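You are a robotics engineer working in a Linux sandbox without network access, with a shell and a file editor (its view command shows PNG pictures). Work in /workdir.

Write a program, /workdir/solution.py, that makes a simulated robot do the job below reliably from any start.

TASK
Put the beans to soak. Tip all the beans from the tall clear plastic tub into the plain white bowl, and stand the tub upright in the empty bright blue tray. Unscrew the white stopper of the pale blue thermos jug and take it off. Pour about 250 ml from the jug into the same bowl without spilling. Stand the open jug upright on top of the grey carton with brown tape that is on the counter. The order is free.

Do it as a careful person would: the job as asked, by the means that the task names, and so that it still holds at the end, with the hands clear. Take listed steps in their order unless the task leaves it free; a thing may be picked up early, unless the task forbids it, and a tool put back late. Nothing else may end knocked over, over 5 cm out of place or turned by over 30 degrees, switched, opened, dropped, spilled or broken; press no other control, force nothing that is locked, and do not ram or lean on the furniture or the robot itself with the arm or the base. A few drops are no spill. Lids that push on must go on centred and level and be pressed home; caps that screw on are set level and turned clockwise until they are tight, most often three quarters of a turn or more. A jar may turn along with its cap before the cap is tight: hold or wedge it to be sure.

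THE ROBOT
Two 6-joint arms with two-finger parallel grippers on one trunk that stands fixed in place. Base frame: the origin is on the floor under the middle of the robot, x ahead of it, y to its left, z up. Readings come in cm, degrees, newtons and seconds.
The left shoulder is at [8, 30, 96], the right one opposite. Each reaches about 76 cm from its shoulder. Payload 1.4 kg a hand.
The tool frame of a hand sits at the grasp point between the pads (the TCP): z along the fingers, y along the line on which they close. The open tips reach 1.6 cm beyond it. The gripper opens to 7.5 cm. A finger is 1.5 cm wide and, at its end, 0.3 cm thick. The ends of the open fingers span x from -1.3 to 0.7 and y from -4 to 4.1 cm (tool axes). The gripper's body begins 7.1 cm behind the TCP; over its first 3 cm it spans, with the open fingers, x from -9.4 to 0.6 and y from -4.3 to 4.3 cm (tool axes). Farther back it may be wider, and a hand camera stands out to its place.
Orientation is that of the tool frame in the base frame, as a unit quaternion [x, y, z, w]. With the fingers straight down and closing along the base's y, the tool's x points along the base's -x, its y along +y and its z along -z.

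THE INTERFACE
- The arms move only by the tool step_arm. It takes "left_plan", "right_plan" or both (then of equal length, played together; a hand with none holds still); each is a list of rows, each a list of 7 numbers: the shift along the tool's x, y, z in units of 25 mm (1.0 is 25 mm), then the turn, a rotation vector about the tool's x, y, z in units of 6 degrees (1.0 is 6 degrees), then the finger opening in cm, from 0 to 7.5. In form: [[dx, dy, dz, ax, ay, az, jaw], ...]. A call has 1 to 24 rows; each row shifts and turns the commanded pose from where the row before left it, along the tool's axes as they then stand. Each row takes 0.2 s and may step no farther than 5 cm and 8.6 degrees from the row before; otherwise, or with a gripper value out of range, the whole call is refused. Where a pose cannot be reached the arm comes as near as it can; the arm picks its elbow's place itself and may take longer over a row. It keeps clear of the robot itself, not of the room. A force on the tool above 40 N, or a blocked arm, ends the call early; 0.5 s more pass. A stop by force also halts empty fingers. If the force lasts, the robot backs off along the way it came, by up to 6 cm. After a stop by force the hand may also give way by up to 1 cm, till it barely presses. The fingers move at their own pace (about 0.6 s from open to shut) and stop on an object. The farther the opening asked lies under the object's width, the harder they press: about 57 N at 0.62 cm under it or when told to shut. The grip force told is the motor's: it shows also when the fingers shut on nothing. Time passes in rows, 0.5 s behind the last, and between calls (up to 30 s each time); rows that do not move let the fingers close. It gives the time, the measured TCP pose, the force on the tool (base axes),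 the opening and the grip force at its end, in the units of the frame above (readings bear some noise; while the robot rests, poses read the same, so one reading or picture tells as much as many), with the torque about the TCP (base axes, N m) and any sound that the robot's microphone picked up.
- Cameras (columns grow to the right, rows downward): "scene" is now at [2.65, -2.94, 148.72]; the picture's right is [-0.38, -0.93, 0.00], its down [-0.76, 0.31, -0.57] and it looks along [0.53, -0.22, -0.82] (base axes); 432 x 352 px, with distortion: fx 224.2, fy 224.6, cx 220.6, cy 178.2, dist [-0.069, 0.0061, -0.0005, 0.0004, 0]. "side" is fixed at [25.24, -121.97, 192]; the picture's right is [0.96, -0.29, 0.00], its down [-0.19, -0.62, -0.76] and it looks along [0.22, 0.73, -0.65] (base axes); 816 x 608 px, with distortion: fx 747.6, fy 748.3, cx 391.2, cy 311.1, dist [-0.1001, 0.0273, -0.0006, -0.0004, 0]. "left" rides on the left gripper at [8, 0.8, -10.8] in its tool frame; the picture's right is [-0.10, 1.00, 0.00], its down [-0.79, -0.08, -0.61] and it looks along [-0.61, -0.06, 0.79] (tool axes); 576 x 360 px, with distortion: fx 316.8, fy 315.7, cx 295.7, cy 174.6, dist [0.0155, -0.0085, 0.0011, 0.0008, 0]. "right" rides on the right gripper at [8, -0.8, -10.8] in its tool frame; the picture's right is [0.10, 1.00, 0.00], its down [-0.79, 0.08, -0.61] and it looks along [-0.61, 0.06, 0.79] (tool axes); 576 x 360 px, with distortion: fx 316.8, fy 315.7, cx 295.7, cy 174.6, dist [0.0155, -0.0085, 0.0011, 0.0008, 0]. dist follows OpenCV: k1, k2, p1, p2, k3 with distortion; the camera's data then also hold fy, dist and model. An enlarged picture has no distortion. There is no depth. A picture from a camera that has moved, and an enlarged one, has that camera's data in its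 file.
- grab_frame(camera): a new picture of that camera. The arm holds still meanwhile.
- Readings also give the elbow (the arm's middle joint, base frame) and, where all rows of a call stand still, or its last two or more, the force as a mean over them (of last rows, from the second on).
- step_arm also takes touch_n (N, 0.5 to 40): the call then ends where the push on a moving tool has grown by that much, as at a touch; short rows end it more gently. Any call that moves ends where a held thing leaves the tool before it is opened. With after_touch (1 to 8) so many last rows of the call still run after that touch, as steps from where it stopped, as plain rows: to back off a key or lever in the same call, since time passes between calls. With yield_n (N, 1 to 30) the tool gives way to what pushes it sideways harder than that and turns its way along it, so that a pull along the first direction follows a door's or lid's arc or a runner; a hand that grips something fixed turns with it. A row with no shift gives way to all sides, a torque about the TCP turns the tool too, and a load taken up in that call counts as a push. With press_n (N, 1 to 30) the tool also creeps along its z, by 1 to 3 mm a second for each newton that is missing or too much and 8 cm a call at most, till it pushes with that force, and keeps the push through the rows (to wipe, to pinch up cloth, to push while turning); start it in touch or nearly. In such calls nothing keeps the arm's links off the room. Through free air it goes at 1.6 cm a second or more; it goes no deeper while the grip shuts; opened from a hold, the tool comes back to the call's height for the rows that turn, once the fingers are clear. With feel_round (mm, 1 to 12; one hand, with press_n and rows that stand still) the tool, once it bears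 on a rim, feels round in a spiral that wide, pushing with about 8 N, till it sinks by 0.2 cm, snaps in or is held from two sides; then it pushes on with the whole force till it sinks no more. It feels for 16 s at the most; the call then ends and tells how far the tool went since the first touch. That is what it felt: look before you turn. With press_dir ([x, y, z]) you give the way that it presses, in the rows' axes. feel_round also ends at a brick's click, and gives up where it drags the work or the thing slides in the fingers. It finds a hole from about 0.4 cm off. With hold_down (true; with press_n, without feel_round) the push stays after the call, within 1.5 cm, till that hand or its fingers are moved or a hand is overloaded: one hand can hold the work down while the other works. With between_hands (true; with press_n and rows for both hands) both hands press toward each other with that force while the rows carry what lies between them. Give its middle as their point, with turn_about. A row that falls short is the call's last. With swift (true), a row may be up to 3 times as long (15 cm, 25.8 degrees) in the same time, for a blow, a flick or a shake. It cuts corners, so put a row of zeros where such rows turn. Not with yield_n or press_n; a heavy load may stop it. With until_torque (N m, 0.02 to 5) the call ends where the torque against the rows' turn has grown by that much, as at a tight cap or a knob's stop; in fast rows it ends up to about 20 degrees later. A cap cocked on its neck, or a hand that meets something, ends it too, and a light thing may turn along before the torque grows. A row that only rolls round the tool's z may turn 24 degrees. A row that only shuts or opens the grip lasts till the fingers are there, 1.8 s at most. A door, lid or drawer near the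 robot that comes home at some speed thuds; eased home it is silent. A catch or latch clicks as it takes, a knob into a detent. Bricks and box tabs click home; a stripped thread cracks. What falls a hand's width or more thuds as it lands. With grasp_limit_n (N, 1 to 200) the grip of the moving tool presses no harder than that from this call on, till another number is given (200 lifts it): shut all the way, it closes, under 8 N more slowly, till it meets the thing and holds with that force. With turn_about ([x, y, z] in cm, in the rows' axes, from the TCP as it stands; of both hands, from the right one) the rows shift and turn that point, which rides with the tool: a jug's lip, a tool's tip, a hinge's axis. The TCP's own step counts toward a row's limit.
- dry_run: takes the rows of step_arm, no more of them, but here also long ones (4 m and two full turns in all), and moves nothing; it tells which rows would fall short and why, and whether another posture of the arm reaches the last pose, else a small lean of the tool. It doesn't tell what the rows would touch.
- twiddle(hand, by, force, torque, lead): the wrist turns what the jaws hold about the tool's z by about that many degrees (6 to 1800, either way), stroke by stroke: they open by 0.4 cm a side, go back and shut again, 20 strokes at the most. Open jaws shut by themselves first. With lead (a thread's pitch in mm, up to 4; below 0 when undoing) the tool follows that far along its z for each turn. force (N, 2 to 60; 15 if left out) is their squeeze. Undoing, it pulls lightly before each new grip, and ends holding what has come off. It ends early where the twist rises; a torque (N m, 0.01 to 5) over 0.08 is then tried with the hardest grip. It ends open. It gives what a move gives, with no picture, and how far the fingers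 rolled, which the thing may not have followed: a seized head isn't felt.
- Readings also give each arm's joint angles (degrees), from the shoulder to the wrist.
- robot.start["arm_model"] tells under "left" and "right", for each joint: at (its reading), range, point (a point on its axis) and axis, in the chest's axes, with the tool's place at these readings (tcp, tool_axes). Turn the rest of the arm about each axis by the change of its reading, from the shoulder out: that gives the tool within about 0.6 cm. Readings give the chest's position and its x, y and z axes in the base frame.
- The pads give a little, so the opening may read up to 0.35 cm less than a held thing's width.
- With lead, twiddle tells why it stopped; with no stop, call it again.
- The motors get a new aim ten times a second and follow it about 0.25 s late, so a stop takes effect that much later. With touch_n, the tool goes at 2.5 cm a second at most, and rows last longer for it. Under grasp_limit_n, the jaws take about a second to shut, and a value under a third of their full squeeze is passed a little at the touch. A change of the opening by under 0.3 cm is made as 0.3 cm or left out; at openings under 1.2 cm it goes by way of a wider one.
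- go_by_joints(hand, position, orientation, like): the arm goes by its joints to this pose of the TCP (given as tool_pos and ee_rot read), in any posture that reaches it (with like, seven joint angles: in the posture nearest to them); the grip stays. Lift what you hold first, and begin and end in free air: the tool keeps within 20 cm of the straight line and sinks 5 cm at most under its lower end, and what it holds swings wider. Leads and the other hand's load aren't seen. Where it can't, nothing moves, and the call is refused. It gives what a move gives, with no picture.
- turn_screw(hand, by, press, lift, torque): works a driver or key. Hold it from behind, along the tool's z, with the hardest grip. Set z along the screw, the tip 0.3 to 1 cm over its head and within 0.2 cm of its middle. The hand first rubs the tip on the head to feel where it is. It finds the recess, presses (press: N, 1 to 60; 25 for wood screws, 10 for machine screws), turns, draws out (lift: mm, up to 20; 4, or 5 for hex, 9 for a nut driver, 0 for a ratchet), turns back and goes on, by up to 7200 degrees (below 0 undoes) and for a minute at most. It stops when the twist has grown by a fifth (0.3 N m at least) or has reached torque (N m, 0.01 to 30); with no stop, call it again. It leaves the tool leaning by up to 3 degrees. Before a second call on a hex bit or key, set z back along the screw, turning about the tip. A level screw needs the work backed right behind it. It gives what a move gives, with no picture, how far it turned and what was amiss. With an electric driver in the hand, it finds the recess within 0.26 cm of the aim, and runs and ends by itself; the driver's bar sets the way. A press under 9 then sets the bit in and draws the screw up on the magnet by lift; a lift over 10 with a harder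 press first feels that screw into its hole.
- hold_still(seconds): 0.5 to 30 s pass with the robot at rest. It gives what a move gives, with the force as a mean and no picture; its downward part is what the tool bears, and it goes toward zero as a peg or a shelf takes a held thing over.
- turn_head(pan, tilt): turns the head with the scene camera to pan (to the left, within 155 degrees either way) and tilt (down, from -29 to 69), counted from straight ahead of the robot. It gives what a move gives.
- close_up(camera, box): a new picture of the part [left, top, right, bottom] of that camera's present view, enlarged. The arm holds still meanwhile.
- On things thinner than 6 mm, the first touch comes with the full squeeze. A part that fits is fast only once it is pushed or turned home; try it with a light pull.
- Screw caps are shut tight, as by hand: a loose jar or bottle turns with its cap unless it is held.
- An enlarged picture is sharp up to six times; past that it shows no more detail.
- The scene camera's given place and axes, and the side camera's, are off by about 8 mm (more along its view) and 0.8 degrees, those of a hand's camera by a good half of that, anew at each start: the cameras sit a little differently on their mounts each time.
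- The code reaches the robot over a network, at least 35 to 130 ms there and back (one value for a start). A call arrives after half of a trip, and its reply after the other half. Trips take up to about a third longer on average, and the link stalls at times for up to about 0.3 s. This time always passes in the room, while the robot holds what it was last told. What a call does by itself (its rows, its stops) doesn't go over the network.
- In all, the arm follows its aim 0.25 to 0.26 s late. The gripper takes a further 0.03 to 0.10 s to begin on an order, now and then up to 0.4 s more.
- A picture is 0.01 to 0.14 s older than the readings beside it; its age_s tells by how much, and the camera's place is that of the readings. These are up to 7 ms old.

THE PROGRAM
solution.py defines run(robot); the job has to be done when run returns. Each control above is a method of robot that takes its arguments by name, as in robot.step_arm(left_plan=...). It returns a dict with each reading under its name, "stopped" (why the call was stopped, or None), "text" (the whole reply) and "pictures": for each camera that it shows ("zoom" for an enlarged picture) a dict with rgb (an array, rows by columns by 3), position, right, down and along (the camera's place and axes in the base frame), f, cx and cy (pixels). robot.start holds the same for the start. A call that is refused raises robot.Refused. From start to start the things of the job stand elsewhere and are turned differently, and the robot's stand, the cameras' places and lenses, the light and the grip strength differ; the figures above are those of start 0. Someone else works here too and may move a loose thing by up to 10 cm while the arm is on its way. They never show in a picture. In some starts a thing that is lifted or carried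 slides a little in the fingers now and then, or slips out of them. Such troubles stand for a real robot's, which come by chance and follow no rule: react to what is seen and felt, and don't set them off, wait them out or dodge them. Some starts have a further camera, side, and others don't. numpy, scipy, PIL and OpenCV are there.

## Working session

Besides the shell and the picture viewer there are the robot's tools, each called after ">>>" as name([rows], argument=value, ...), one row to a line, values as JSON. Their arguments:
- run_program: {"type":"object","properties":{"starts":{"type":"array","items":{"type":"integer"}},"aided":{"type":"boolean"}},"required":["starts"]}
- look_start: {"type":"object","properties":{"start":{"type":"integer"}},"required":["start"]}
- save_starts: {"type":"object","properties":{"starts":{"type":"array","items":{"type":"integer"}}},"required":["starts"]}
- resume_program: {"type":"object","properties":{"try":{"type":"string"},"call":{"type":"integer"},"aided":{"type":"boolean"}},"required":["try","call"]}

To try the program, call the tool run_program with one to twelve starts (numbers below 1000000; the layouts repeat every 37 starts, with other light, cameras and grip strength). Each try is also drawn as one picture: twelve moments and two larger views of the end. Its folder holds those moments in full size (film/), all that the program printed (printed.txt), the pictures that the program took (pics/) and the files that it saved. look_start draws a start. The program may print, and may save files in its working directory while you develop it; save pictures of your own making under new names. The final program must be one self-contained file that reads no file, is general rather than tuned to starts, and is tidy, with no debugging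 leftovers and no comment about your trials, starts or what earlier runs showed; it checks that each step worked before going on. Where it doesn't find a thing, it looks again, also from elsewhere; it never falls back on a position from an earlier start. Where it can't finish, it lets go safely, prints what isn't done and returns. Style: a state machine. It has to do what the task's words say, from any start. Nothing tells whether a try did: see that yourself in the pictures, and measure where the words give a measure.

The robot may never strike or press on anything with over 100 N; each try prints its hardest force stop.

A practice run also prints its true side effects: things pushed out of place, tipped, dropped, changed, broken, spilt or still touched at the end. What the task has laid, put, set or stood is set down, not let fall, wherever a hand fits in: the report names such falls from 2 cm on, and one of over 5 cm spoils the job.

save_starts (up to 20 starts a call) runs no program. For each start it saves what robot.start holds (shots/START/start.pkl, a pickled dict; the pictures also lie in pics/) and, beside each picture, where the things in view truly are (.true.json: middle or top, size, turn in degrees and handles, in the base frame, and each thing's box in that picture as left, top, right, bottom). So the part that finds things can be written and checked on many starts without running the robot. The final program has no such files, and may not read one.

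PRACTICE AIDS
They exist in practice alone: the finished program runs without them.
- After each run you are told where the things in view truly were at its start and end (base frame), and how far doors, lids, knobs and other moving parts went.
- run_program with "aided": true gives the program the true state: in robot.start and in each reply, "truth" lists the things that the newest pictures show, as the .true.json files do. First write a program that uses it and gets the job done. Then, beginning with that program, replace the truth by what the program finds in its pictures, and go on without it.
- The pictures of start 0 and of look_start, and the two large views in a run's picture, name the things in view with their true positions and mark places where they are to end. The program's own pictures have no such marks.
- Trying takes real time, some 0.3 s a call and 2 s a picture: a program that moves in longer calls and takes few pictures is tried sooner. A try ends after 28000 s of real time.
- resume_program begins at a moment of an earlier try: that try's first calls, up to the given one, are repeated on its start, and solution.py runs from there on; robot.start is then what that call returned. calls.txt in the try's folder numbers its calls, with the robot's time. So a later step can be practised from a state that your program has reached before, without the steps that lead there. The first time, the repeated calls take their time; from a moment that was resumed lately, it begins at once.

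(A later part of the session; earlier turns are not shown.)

```bash
cd /workdir && ls && wc -l src/* && cat build.sh && cat src/10_head.py src/20_geometry.py src/30_room.py
```

```text
__pycache__
build.sh
dd.py
dev.py
fake.py
layouts.py
lg.py
mont.py
old
pics
runs
shots
solution.py
src
start0
summ.py
t_plan.py
t_tub.py
t_tub2.py
   38 src/10_head.py
  121 src/20_geometry.py
   88 src/30_room.py
  137 src/40_linkage.py
  197 src/50_plans.py
  106 src/60_arm.py
  207 src/80_job.py
    9 src/95_truth.py
   82 src/96_aided.py
   33 src/97_exp.py
   94 src/kin.py
 1112 total
#!/bin/bash
cd /workdir; cat $(for n in "$@"; do ls src/${n}_*.py; done) > solution.py; python -m py_compile solution.py && wc -l solution.py
"""Put the beans to soak.

The left hand turns the thermos jug by its stopper and then holds it by its handle, while the right
hand unscrews the stopper and sets it down. The left hand pours until the head camera sees 250 ml in
the bowl and stands the jug on the carton. The right hand tips the beans in and stands the tub in
the tray.

Lengths are in cm, angles in degrees, forces in newtons. Poses are 4 x 4 matrices in the base frame;
most functions take stacks of them, so that many ways to move are weighed at once.
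"""
import math
from dataclasses import dataclass, replace

import cv2
import numpy as np
from scipy.spatial.transform import Rotation

COUNTER = 85.0
COUNTER_EDGE = 28.0

# Round things as (radius, height) profiles over their foot.
JUG_PROFILE = [(6.5, 0.0), (6.5, 17.0), (3.2, 21.7), (3.2, 24.2)]
JUG_LIP = (4.0, 0.0, 24.2)
HANDLE_REACH, HANDLE_RADIUS, HANDLE_LOW, HANDLE_HIGH = 11.65, 0.85, 6.5, 16.2
KNOB_RADIUS, KNOB_TOP = 1.8, 26.6
STOPPER_RADIUS, STOPPER_HEIGHT = 2.45, 4.6
TUB_PROFILE = [(3.1, 0.0), (3.8, 11.0)]
BOWL_RADIUS, BOWL_HEIGHT = 9.5, 8.5
CARTON_SIZE = (26.0, 16.0, 9.0)
TRAY_SIZE, TRAY_FLOOR = (24.3, 31.4, 7.5), (17.9, 25.0, 0.3)

WANTED_ML = 250.0


class Setback(Exception):
    """A step did not work out; the state machine decides what to try next."""


# ---------------------------------------------------------------- geometry

X, Y, Z = np.eye(3)


def vector(x, y, z):
    return np.stack(np.broadcast_arrays(x, y, z), -1).astype(float)


def heading(deg):
    return vector(np.cos(np.radians(deg)), np.sin(np.radians(deg)), 0.0)


def bearing(v):
    return np.degrees(np.arctan2(v[..., 1], v[..., 0]))


def wrap(deg):
    return (deg + 180.0) % 360.0 - 180.0


def length(v):
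    return np.linalg.norm(v, axis=-1)


def dot(a, b):
    return np.sum(a * b, axis=-1)


def scaled(factor, v):
    return np.asarray(factor, float)[..., None] * v


def grid(*axes):
    """Every combination of the values, as one flat array for each axis."""
    return [a.ravel() for a in np.meshgrid(*axes, indexing="ij")]


def shift(v):
    v = np.asarray(v, float)
    pose = np.tile(np.eye(4), v.shape[:-1] + (1, 1))
    pose[..., :3, 3] = v
    return pose


def twist(v):
    v = np.asarray(v, float)
    pose = np.tile(np.eye(4), v.shape[:-1] + (1, 1))
    turns = Rotation.from_rotvec(v.reshape(-1, 3), degrees=True).as_matrix()
    pose[..., :3, :3] = turns.reshape(v.shape[:-1] + (3, 3))
    return pose


def spin(axis, deg):
    return twist(scaled(deg, axis))


def aim(point, yaw, pitch):
    """A tool pose with the fingers along yaw, pitch degrees downward, and the camera underneath."""
    return shift(point) @ spin(Z, yaw) @ spin(Y, 90.0 + np.asarray(pitch))


def origin(pose):
    return pose[..., :3, 3]


def rotvec(pose):
    turns = Rotation.from_matrix(pose[..., :3, :3].reshape(-1, 3, 3))
    return turns.as_rotvec(degrees=True).reshape(pose.shape[:-2] + (3,))


def inverse(pose):
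    return np.linalg.inv(pose)


def carried(pose, points):
    """The points (n x 3) of a body that stands at each of the poses."""
    return points @ np.swapaxes(pose[..., :3, :3], -1, -2) + origin(pose)[..., None, :]


def yaw_of(tool):
    return bearing(tool[..., :3, 1]) - 90.0


def backed(tool, back, up=0.0):
    """The tool pose drawn back level, and raised."""
    return shift(scaled(up, Z) - scaled(back, heading(yaw_of(tool)))) @ tool


def blend(a, b, t):
    """Poses on the straight way from a to b, at the fractions t."""
    a, b = a[..., None, :, :], b[..., None, :, :]
    poses = a @ twist(scaled(t, rotvec(inverse(a) @ b)))
    poses[..., :3, 3] = origin(a) + scaled(t, origin(b) - origin(a))
    return poses


def fractions(n):
    return np.arange(1, n + 1) / n


def steps_between(a, b, cm, deg):
    return max(1, math.ceil(max(length(origin(b) - origin(a)) / cm, length(rotvec(inverse(a) @ b)) / deg)))


def ring(radius, height, n=12):
    return radius * heading(np.arange(n) * 360.0 / n) + height * Z


def radius_at(profile, height):
    radii, heights = np.transpose(profile)
    return np.interp(height, heights, radii)


def skin(profile, spacing=3.0):
    """Points all over a round thing."""
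    top = profile[-1][1]
    heights = np.linspace(0.0, top, math.ceil(top / spacing) + 1)
    return np.vstack([ring(radius_at(profile, h), h, 8) for h in heights])


# ---------------------------------------------------------------- the things and the room they take

@dataclass
class Thing:
    """Where a thing's foot stands. The jug's yaw is the way its spout points, opposite the handle."""
    at: np.ndarray
    yaw: float = 0.0

    @property
    def pose(self):
        return shift(self.at) @ spin(Z, self.yaw)


def solid(middle, low, high, radius=0.0, half=(0.0, 0.0), yaw=0.0):
    """An upright box with rounded edges; with a radius alone, a cylinder."""
    return [middle[0], middle[1], low, high, radius, half[0], half[1], math.radians(yaw)]


def solids_of(name, thing):
    at, foot, ahead = thing.at, thing.at[2], heading(thing.yaw)
    if name == "jug":
        return [solid(at, foot, foot + 19.0, 6.5), solid(at, foot, foot + 24.2, 4.5),
                solid(at, foot, foot + KNOB_TOP, STOPPER_RADIUS),
                solid(at - 9.0 * ahead, foot + 5.6, foot + 17.1, HANDLE_RADIUS, (2.65, 0.0), thing.yaw)]
    if name == "carton":
        return [solid(at, foot, foot + CARTON_SIZE[2], half=np.divide(CARTON_SIZE[:2], 2), yaw=thing.yaw)]
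    if name == "tray":
        walls = []
        for side in range(4):
            outer, inner, span = TRAY_SIZE[side % 2] / 2, TRAY_FLOOR[side % 2] / 2, TRAY_SIZE[1 - side % 2] / 2
            yaw = thing.yaw + 90.0 * side
            walls.append(solid(at + (0.75 * outer + 0.25 * inner) * heading(yaw), foot, foot + TRAY_SIZE[2],
                               half=((outer - inner) / 4, span), yaw=yaw))
        return walls
    radius, height = {"bowl": (BOWL_RADIUS, BOWL_HEIGHT), "tub": TUB_PROFILE[-1],
                      "stopper": (STOPPER_RADIUS, STOPPER_HEIGHT)}[name]
    return [solid(at, foot, foot + height, radius)]


def gap(points, solids):
    """How far each point is from the nearest of the solids; below zero inside one."""
    x, y, z = np.moveaxis(np.asarray(points, np.float32), -1, 0)
    nearest = np.full(x.shape, 99.0, np.float32)
    for mx, my, low, high, radius, hx, hy, yaw in np.asarray(solids, np.float32).reshape(-1, 8):
        u = abs((x - mx) * np.cos(yaw) + (y - my) * np.sin(yaw)) - hx
        v = abs((y - my) * np.cos(yaw) - (x - mx) * np.sin(yaw)) - hy
        side = np.sqrt(np.maximum(u, 0) ** 2 + np.maximum(v, 0) ** 2) + np.minimum(np.maximum(u, v), 0) - radius
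        over = np.maximum(low - z, z - high)
        away = np.sqrt(np.maximum(side, 0) ** 2 + np.maximum(over, 0) ** 2) + np.minimum(np.maximum(side, over), 0)
        nearest = np.minimum(nearest, away)
    return nearest


FURNITURE = [solid((70.0, 0.0), 0.0, COUNTER, half=(45.0, 150.0))]
TRUNK = [solid((3.0, 0.0), 0.0, 86.5, half=(12.5, 42.5)), solid((-5.0, 0.0), 0.0, 160.0, 3.0)]
ARM_BASES = [solid((6.0, y), 0.0, 100.0, 6.0) for y in (-30.0, 30.0)]

JUG_POINTS = np.vstack([skin(JUG_PROFILE), [JUG_LIP],
                        vector(*grid([-HANDLE_REACH - HANDLE_RADIUS, -9.0], [0.0], [5.6, 11.0, 17.1]))])
TUB_POINTS = skin(TUB_PROFILE)
STOPPER_POINTS = skin([(STOPPER_RADIUS, 0.0), (STOPPER_RADIUS, STOPPER_HEIGHT)])


def hand_points(jaw):
    """Points on the fingers, the gripper's body and the camera, in the tool frame."""
    half = jaw / 2
    outline = [(0.7, half + 0.3, 1.6), (-0.7, half + 0.3, 1.6), (0.7, half + 0.9, -1.5), (-3.3, half + 0.9, -1.5),
               (0.7, half + 1.5, -4.3), (-5.8, half + 1.5, -4.3), (0.7, 4.3, -7.1), (-4.4, 4.3, -7.1),
               (-9.4, 4.3, -7.1), (0.7, 4.3, -10.1), (-4.4, 4.3, -10.1), (-9.4, 4.3, -10.1), (0.7, 1.4, -7.1),
               (9.7, 2.9, -9.5), (11.1, 2.9, -11.3), (7.8, 2.9, -13.9), (5.0, 2.0, -12.5)]
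    return np.vstack([outline, np.multiply(outline, (1.0, -1.0, 1.0))])


@dataclass
class Load:
    """What a hand holds: the thing's pose in the tool frame, its points, its weight and where that acts."""
    pose: np.ndarray
    points: np.ndarray
    weight: float = 0.0
    centre: tuple = (0.0, 0.0, 0.0)

    def tool_at(self, pose):
        return pose @ inverse(self.pose)


NO_LOAD = Load(np.eye(4), np.zeros((0, 3)))
```

```bash
cd /workdir && cat src/40_linkage.py src/50_plans.py
```

```text
# ---------------------------------------------------------------- the arm's build, and planning with it

UPPER_ARM, FOREARM, FOREARM_BEND, WRIST, HAND, CRANK = 26.4, 25.22, 13.76, 7.42, 16.6, 4.45
JOINT_LOW = np.array([-148.0, -88.0, FOREARM_BEND + 6.0, -88.0, 2.0, -118.0])
JOINT_HIGH = np.array([173.0, 118.0, 175.0, 88.0, 178.0, 118.0])
STIFFNESS = np.array([80.0, 80.0, 80.0, 12.0, 12.0, 12.0])     # N m per radian
SAG_LIMIT = np.array([7.2, 7.2, 7.2, 15.0, 15.0, 15.0])        # with more, the robot takes the arm for blocked
LINK_RADIUS = 3.5


def shortfall(value, wanted):
    return np.maximum(1.0 - value / wanted, 0.0) ** 2


class Linkage:
    """Kinematics of one arm, and the cost of moving it through given poses."""

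    def __init__(self, hand):
        self.hand = hand
        self.side = 1.0 if hand == "left" else -1.0
        self.root = np.array([6.0, 30.0 * self.side, 96.0])

    def solve(self, tool):
        """Joint angles for tool poses; out of reach, the elbow comes out straight."""
        x, z = tool[..., :3, 0], tool[..., :3, 2]
        hub = origin(tool) - HAND * z - CRANK * x - self.root
        yaw = bearing(hub)
        out, across = heading(yaw), heading(yaw + 90.0)
        pitch = (np.arctan2(dot(z, out), z[..., 2]) + np.pi / 2) % (2 * np.pi) - np.pi / 2
        far, high = dot(hub, out) - 2.0 - WRIST * np.sin(pitch), hub[..., 2] - WRIST * np.cos(pitch)
        fold = np.clip((far ** 2 + high ** 2 - UPPER_ARM ** 2 - FOREARM ** 2) / (2 * UPPER_ARM * FOREARM), -1, 1)
        bend = np.arccos(fold)
        lean = np.arctan2(far, high) - np.arctan2(FOREARM * np.sin(bend), UPPER_ARM + FOREARM * fold)
        level = np.cross(across, scaled(np.sin(pitch), out) + scaled(np.cos(pitch), Z))
        roll = np.degrees(np.arctan2(dot(np.cross(level, x), z), dot(level, x)))
        swing = np.degrees(np.arcsin(np.clip(dot(z, across), -1, 1)))
        shoulder, elbow = np.degrees(lean), np.degrees(bend) + FOREARM_BEND
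        return np.stack([-self.side * yaw, shoulder, elbow, wrap(np.degrees(pitch) - shoulder - elbow),
                         90.0 + self.side * swing, -self.side * roll], -1)

    def place(self, q):
        """The tool's pose at these joint angles, with a point on each joint's axis and the axis itself."""
        q = np.moveaxis(q, -1, 0)
        plane = spin(Z, -self.side * q[0])
        out, across = plane[..., :3, 0], plane[..., :3, 1]

        def along(deg):
            return scaled(np.sin(np.radians(deg)), out) + scaled(np.cos(np.radians(deg)), Z)

        shoulder = self.root + 2.0 * out
        elbow = shoulder + UPPER_ARM * along(q[1])
        wrist = elbow + FOREARM * along(q[1] + q[2] - FOREARM_BEND)
        hub = wrist + WRIST * along(q[1] + q[2] + q[3])
        link = shift(hub) @ plane @ spin(Y, q[1] + q[2] + q[3])
        tool = link @ spin(X, -self.side * (q[4] - 90.0)) @ spin(Z, -self.side * q[5]) @ shift((CRANK, 0.0, HAND))
        points = np.stack(np.broadcast_arrays(self.root, shoulder, elbow, wrist, hub, hub), -2)
        axes = np.stack(np.broadcast_arrays(-self.side * Z, across, across, across, -self.side * link[..., :3, 0],
                                            -self.side * tool[..., :3, 2]), -2)
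        return tool, points, axes

    def sag(self, q, load):
        """How far the soft joints give under each newton of the load's weight."""
        tool, points, axes = self.place(q)
        centre = carried(tool @ load.pose, np.array([load.centre]))
        return np.degrees(dot(axes, np.cross((centre - points) / 100.0, Z)) / STIFFNESS)

    def links(self, q):
        """Middles of the balls that enclose the arm from the elbow to the gripper's body."""
        tool, points, axes = self.place(q)
        elbow, wrist, hub = points[..., 2, :], points[..., 3, :], points[..., 4, :]
        motor = hub + 6.0 * self.side * axes[..., 4, :]
        forearm = [elbow + t * (wrist - elbow) for t in np.linspace(0.0, 1.0, 5)]
        return np.stack(forearm + [hub, motor, hub + 4.0 * tool[..., :3, 2]], -2)

    def as_solids(self, tool, jaw):
        balls = [(p, LINK_RADIUS) for p in self.links(self.solve(tool))]
        balls += [(p, 1.0) for p in carried(tool, hand_points(jaw))]
        return [solid(p, p[2] - r, p[2] + r, r) for p, r in balls]

    def clearance(self, tools, solids, jaw, load=NO_LOAD):
        """The least gap of arm, hand and load from the solids, at each pose."""
        points = np.vstack([hand_points(jaw), carried(load.pose, load.points)])
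        hand = gap(carried(tools, points), solids + TRUNK + ARM_BASES).min(-1)
        return np.minimum(hand, gap(self.links(self.solve(tools)), solids + TRUNK).min(-1) - LINK_RADIUS)

    def strain(self, tools, load=NO_LOAD):
        """A cost for each pose: zero in comfort, 1 at a joint's limit, infinite beyond."""
        q = self.solve(tools)
        sag = self.sag(q, load) * load.weight if load.weight else np.zeros(6)
        slack = np.minimum(np.minimum(q, q + sag) - JOINT_LOW, JOINT_HIGH - np.maximum(q, q + sag)).min(-1)
        spare = (SAG_LIMIT - abs(sag)).min(-1)
        return np.where((slack > 0) & (spare > 0), shortfall(slack, 18.0) + shortfall(spare, 2.0), np.inf)

    def cost(self, paths, solids, jaw, load=NO_LOAD, margin=3.0, least=0.5):
        """A cost for each path (a row of tool poses): its worst strain and its narrowest gap."""
        cost = self.strain(paths, load).max(-1)
        fit = np.isfinite(cost)
        if fit.any():
            room = self.clearance(paths[fit], solids, jaw, load).min(-1)
            cost[fit] += np.where(room > least, 2.0 * shortfall(room, margin), np.inf)
        return cost

    def sweep(self, a, b, n):
        """Poses from a to b that swing round the arm's root."""
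        turns = [bearing(origin(pose) - self.root) for pose in (a, b)]
        flat = [spin(Z, -turn) @ shift(-self.root) @ pose for turn, pose in zip(turns, (a, b))]
        t = fractions(n)
        return shift(self.root) @ spin(Z, scaled(turns[0], 1 - t) + scaled(turns[1], t)) @ blend(*flat, t)

    def route(self, a, b, solids, jaw, load=NO_LOAD):
        """A clear way from a to b: up and in as far as needed, across, and out and down."""
        def stations(pose):
            rise, draw = grid([0.0, 3.0, 7.0, 12.0, 18.0, 26.0], [0.0, 8.0, 18.0])
            return shift(scaled(rise, Z) - scaled(draw, heading(bearing(origin(pose) - self.root)))) @ pose

        def toll(legs, least):
            strain = self.strain(legs, load).max(-1)
            room = self.clearance(legs, solids, jaw, load)
            way = length(np.diff(origin(legs), axis=-2)).sum(-1)
            return strain + way / 40.0 + np.where(room.min(-1) > least, 6.0 * shortfall(room, 5.0).mean(-1), np.inf)

        least = np.minimum(self.clearance(np.stack([a, b]), solids, jaw, load) - 0.4, 1.5)
        first, last = stations(a), stations(b)
        leave, arrive = toll(self.sweep(a, first, 5), least[0]), toll(self.sweep(b, last, 5), least[1])
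        i, j = grid(np.flatnonzero(np.isfinite(leave)), np.flatnonzero(np.isfinite(arrive)))
        costs = leave[i] + arrive[j] + toll(self.sweep(first[i], last[j], 14), least.min()) if len(i) else []
        best = cheapest(costs, f"no clear way for the {self.hand} arm")
        stops = [a, first[i[best]], last[j[best]], b]
        return np.concatenate([self.sweep(p, q, steps_between(p, q, 2.0, 4.0)) for p, q in zip(stops, stops[1:])])


def cheapest(costs, complaint):
    if not np.isfinite(costs).any():
        raise Setback(complaint)
    return int(np.argmin(costs))


# ---------------------------------------------------------------- plans for the single steps

KNOB_GRIP, HANDLE_GRIP = KNOB_TOP - 0.5, 11.5          # heights of the TCP over the jug's foot
KNOB_JAW, HANDLE_JAW, WIDE_JAW = 6.0, 5.0, 7.5
STAND_OFF = 8.0
JUG_WEIGHT, JUG_CENTRE = 12.0, (0.0, 0.0, 8.0)
TUB_WEIGHT, TUB_LIP = 1.5, (TUB_PROFILE[-1][0], 0.0, TUB_PROFILE[-1][1])
JUG_TILTS = np.arange(45.0, 101.0, 5.0)
TUB_TILTS = np.arange(35.0, 136.0, 10.0)


def reaching(grasp, rise=1.0):
    """The poses by which a hand comes to a grasp, the grasp last."""
    return backed(grasp[..., None, :, :], STAND_OFF * np.array([1.0, 0.5, 0.0]), rise * np.array([1.0, 0.0, 0.0]))


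def knob_grasp(foot, yaw, pitch):
    return aim(foot + KNOB_GRIP * Z, yaw, pitch) @ shift(0.3 * Z)


def handle_grasp(holder, jug):
    """The fingers take the upright bar of the handle from the side, with the jug towards the other arm."""
    return jug @ aim((-HANDLE_REACH, 0.0, HANDLE_GRIP), 90.0 * holder.side, 10.0) @ shift(1.5 * Z)


def jug_load(jug, tool, weight=JUG_WEIGHT):
    return Load(inverse(tool) @ jug, JUG_POINTS, weight, JUG_CENTRE)


def longest_run(fit):
    """Length and end of the longest run of True along the last axis."""
    runs = np.zeros(fit.shape, int)
    for k in range(fit.shape[-1]):
        runs[..., k] = (runs[..., k - 1] + 1) * fit[..., k]
    return runs.max(-1), runs.argmax(-1)


def hold_cost(holder, turner, at, yaw, solids):
    """How ill the jug stands there for one hand to hold and lift it, and for the other to unscrew it."""
    jug = shift(at) @ spin(Z, yaw)
    grasp = handle_grasp(holder, jug)
    cost = holder.cost(reaching(grasp), solids + FURNITURE, HANDLE_JAW, margin=3.0, least=1.0)
    lifted = shift(scaled([1.0, 12.0], Z)) @ grasp[:, None]
    cost += holder.strain(lifted, jug_load(jug[0], grasp[0], JUG_WEIGHT + 1.0)).max(-1)
    turns = bearing(at - turner.root)[:, None] + np.arange(-60.0, 61.0, 5.0)
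    fit = turner.strain(knob_grasp(at[:, None], turns, 10.0)) < 0.5
    fit &= wrap(holder.side * (turns - yaw[:, None]) - 120.0) > 0
    stroke = 5.0 * (longest_run(fit)[0] - 1)
    return cost + np.where(stroke >= 50.0, 6.0 * shortfall(stroke, 90.0), np.inf)


def plan_jug_move(holder, turner, jug, solids, bare):
    """A way to carry the jug by its knob towards a good stand: the grasp and the jug's poses."""
    x, y, swing = grid(np.arange(COUNTER_EDGE + 9.0, 60.0, 2.5), jug.at[1] + np.arange(-35.0, 36.0, 2.5),
                       np.arange(-110.0, -59.0, 12.5))
    at = vector(x, y, COUNTER)
    yaw = bearing(at - holder.root) + holder.side * swing
    room = gap(carried(shift(at) @ spin(Z, yaw), JUG_POINTS), solids).min(-1)
    keep = (room > 2.5) & bare(at, 7.5)
    at, yaw = at[keep], yaw[keep]
    cost = hold_cost(holder, turner, at, yaw, solids) + shortfall(room[keep], 6.0) + length(at - jug.at) / 60.0
    turn = wrap(yaw - jug.yaw)
    at, turn, cost = np.vstack([at, at]), np.append(turn, turn - 360.0 * np.sign(turn)), np.tile(cost, 2)
    moves = np.maximum(np.ceil(abs(turn) / 110.0), 1.0)
    cost += 0.6 * moves + abs(turn) / 400.0
    t = np.linspace(0.0, 1.0, 11)
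    hung = Load(np.eye(4), NO_LOAD.points, JUG_WEIGHT + 1.0)
    yaws, pitches = grid(bearing(jug.at - holder.root) + np.arange(-90.0, 91.0, 7.5), [20.0, 30.0])
    grasps = knob_grasp(jug.at, yaws, pitches)
    taking = holder.cost(reaching(grasps), solids + solids_of("jug", jug)[3:], KNOB_JAW)
    for k in np.argsort(cost)[:min(400, np.isfinite(cost).sum())]:
        for lead in (1.0, 2.0):
            feet = jug.at + scaled(np.minimum(lead * t, 1.0), at[k] - jug.at) + 1.5 * Z
            path = shift(feet) @ spin(Z, jug.yaw + turn[k] / moves[k] * t ** lead)
            rest = shift(feet[-1]) @ spin(Z, jug.yaw + turn[k] * np.linspace(1.0 / moves[k], 1.0, 11))
            room = gap(carried(np.concatenate([path, rest]), JUG_POINTS), solids).min(-1)
            if room.min() < min(2.5, room[0] - 0.3):
                continue
            tools = path @ (inverse(jug.pose) @ grasps)[:, None]
            costs = taking + holder.cost(tools, solids, KNOB_JAW, hung) + holder.strain(backed(tools[:, -1], 5.0, 2.0))
            if costs.min() < 1.5:
                return grasps[np.argmin(costs)], path
    raise Setback("found no way to turn the jug's handle towards a hand")


def plan_strokes(turner, foot, solids):
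    """The pitch and the first and last yaw of the strokes on the knob."""
    pitches = np.array([20.0, 15.0, 10.0])
    yaws = bearing(foot - turner.root) + np.arange(-70.0, 71.0, 4.0)
    tools = knob_grasp(foot, yaws, pitches[:, None])
    paths = np.stack([tools, backed(tools, 0.0, 2.0)], -3)
    count, end = longest_run(turner.cost(paths, solids, KNOB_JAW, margin=4.0) < 0.5)
    best = int(np.argmax(np.minimum(count, 21)))
    if count[best] < 9:
        raise Setback("there is no room to turn the stopper")
    spare = max(count[best] - 23, 0) // 2
    return pitches[best], yaws[end[best] - count[best] + 1 + spare], yaws[end[best] - spare]


def plan_stopper_place(turner, load, solids, bare):
    """The tool pose that stands the stopper on a bare part of the counter, away from the work."""
    x, y, swing = grid(np.arange(COUNTER_EDGE + 7.0, 56.0, 4.0), turner.root[1] + np.arange(-40.0, 41.0, 4.0),
                       [-30.0, 0.0, 30.0])
    at = vector(x, y, COUNTER)
    room = gap(at + Z, solids)
    keep = (room > 6.0) & bare(at, 5.0)
    at, room = at[keep], room[keep]
    tools = aim(at, bearing(at - turner.root) + swing[keep], 33.0)
    lowest = carried(tools @ load.pose, load.points)[..., 2].min(-1)
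    tools = shift(scaled(COUNTER - lowest, Z)) @ tools
    paths = backed(tools[:, None], np.array([0.0, 0.0, 4.0]), np.array([0.0, 8.0, 4.0]))
    costs = turner.cost(paths, solids, KNOB_JAW, load, margin=5.0) + 2.0 * shortfall(room, 22.0)
    return tools[cheapest(costs + abs(at[:, 1] - turner.root[1]) / 200.0, "found no place for the stopper")]


def pouring(arm, load, lip, spot, yaw, roll, tilts, solids, jaw, margin):
    """Paths that tilt the held vessel towards each yaw with its lip over the spot, as low as is safe."""
    vessel = (shift(spot[:, None]) @ spin(Z, yaw[:, None]) @ spin(Y, tilts) @ shift(np.negative(lip))
              @ spin(Z, roll[:, None]))
    tools = load.tool_at(vessel)
    hopeful = np.isfinite(arm.strain(tools[:, -1]))
    for _ in range(5):
        tools[hopeful, :, 2, 3] += np.maximum(margin - arm.clearance(tools[hopeful], solids, jaw, load), 0.0)
    return tools


def pour_options(holder, load, bowl, solids, eye):
    """Tool poses for the jug at each of JUG_TILTS, with costs; the head camera has to see into the bowl."""
    yaws = holder.side * np.arange(-180.0, -19.0, 5.0)
    spots = bowl.at + (BOWL_HEIGHT + 4.0) * Z - 2.5 * heading(yaws)
    tools = pouring(holder, load, JUG_LIP, spots, yaws, 0.0 * yaws, JUG_TILTS, solids + FURNITURE, 2.0, 3.0)
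    hidden = shortfall(abs(wrap(yaws + 180.0 - bearing(eye - bowl.at))), 100.0)
    fall = carried(tools @ load.pose, np.array([JUG_LIP]))[:, JUG_TILTS >= 70.0, 0, 2].mean(-1) - spots[:, 2]
    return tools, holder.cost(tools, solids, 2.0, load) + 6.0 * hidden + fall / 5.0


def carton_options(holder, load, carton, solids):
    """Tool poses that stand the jug on the carton, with costs that favour its middle."""
    u, v, swing = grid(np.arange(-6.0, 6.1, 1.5), [-1.0, 0.0, 1.0], np.arange(-130.0, -29.0, 10.0))
    at = carried(carton.pose, vector(u, v, CARTON_SIZE[2]))
    tools = load.tool_at(shift(at) @ spin(Z, bearing(at - holder.root) + holder.side * swing))
    return tools, (holder.strain(backed(tools[:, None], 0.0, np.array([0.0, 4.0])), load).max(-1)
                   + holder.cost(reaching(tools), solids + FURNITURE, HANDLE_JAW, margin=2.5)
                   + (u / 7.0) ** 2 + (v / 1.5) ** 2)


def tub_grasp(foot, yaw, pitch):
    """The fingers take the tub from the side, as low as the camera under them allows."""
    camera = -carried(aim(np.zeros(3), 0.0, pitch), hand_points(WIDE_JAW))[..., 2].min(-1)
    return aim(foot + scaled(np.maximum(camera + 1.2, 4.5), Z), yaw, pitch)


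def tub_load(tub, tool, weight=TUB_WEIGHT):
    return Load(inverse(tool) @ tub, TUB_POINTS, weight, (0.0, 0.0, 3.0))


def tipping_options(arm, load, bowl, solids):
    """Paths that tip the tub over the bowl, with their costs. The tub's yaw is that of the fingers."""
    swing, roll = grid(np.arange(-130.0, 131.0, 10.0), np.arange(-105.0, 106.0, 15.0))
    yaws = bearing(bowl.at - arm.root) + swing - roll
    spots = bowl.at + (BOWL_HEIGHT + 1.5) * Z - 1.5 * heading(yaws)
    tools = pouring(arm, load, TUB_LIP, spots, yaws, roll, TUB_TILTS, solids + FURNITURE, WIDE_JAW, 1.8)
    fall = carried(tools @ load.pose, load.points)[..., 2].min(-1)[:, TUB_TILTS >= 90.0].mean(-1) - spots[:, 2]
    return tools, arm.cost(tools, solids + FURNITURE, WIDE_JAW, load, margin=1.5) + fall / 4.0 + abs(roll) / 200.0


def tray_options(arm, load, tray, solids):
    """Paths from over the rim down to the tray's floor, with their costs. Leaning back adds reach."""
    u, v, swing, lean = grid(np.linspace(-1.0, 1.0, 11), np.linspace(-1.0, 1.0, 15), [-15.0, 0.0, 15.0],
                             [0.0, 4.0, 8.0])
    half = np.divide(TRAY_FLOOR[:2], 2) - TUB_PROFILE[0][0]
    at = carried(tray.pose, vector(u * half[0], v * half[1], TRAY_FLOOR[2]))
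    wall = np.minimum((1 - abs(u)) * half[0], (1 - abs(v)) * half[1])
    leans = lean[:, None] + np.array([16.0, 6.0, 0.0])
    feet = at[:, None] + scaled(np.array([9.5, 4.0, 0.0]) + leans / 18.0, Z)
    paths = load.tool_at(shift(feet) @ spin(Z, (bearing(at - arm.root) + swing)[:, None]) @ spin(Y, -leans))
    costs = arm.cost(paths, solids + FURNITURE, WIDE_JAW, margin=2.0, least=0.2)
    return paths, costs + 2.0 * shortfall(wall, 3.5) + (lean / 10.0) ** 2


def plan_tub_grasp(arms, tub, uses, solids):
    """The arm and the grasp that are best for taking the tub and for all its uses (option functions)."""
    options, totals = [], []
    for arm in arms:
        for pitch in (23.0, 27.0, 32.0):
            grasps = tub_grasp(tub.at, bearing(tub.at - arm.root) + np.arange(-90.0, 91.0, 7.5), pitch)
            paths = np.concatenate([reaching(grasps, 2.0), backed(grasps, 0.0, 6.0)[:, None]], 1)
            costs = arm.cost(paths, solids, WIDE_JAW, margin=4.0, least=1.0)
            load = tub_load(shift(tub.at), tub_grasp(tub.at, 0.0, pitch))
            total = costs.min() + (32.0 - pitch) / 15.0
            for use in uses:
                total += use(arm, load)[1].min() if np.isfinite(total) else 0.0
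            options.append((arm, grasps[np.argmin(costs)]))
            totals.append(total)
    return options[cheapest(totals, "found no grasp on the tub")]
```

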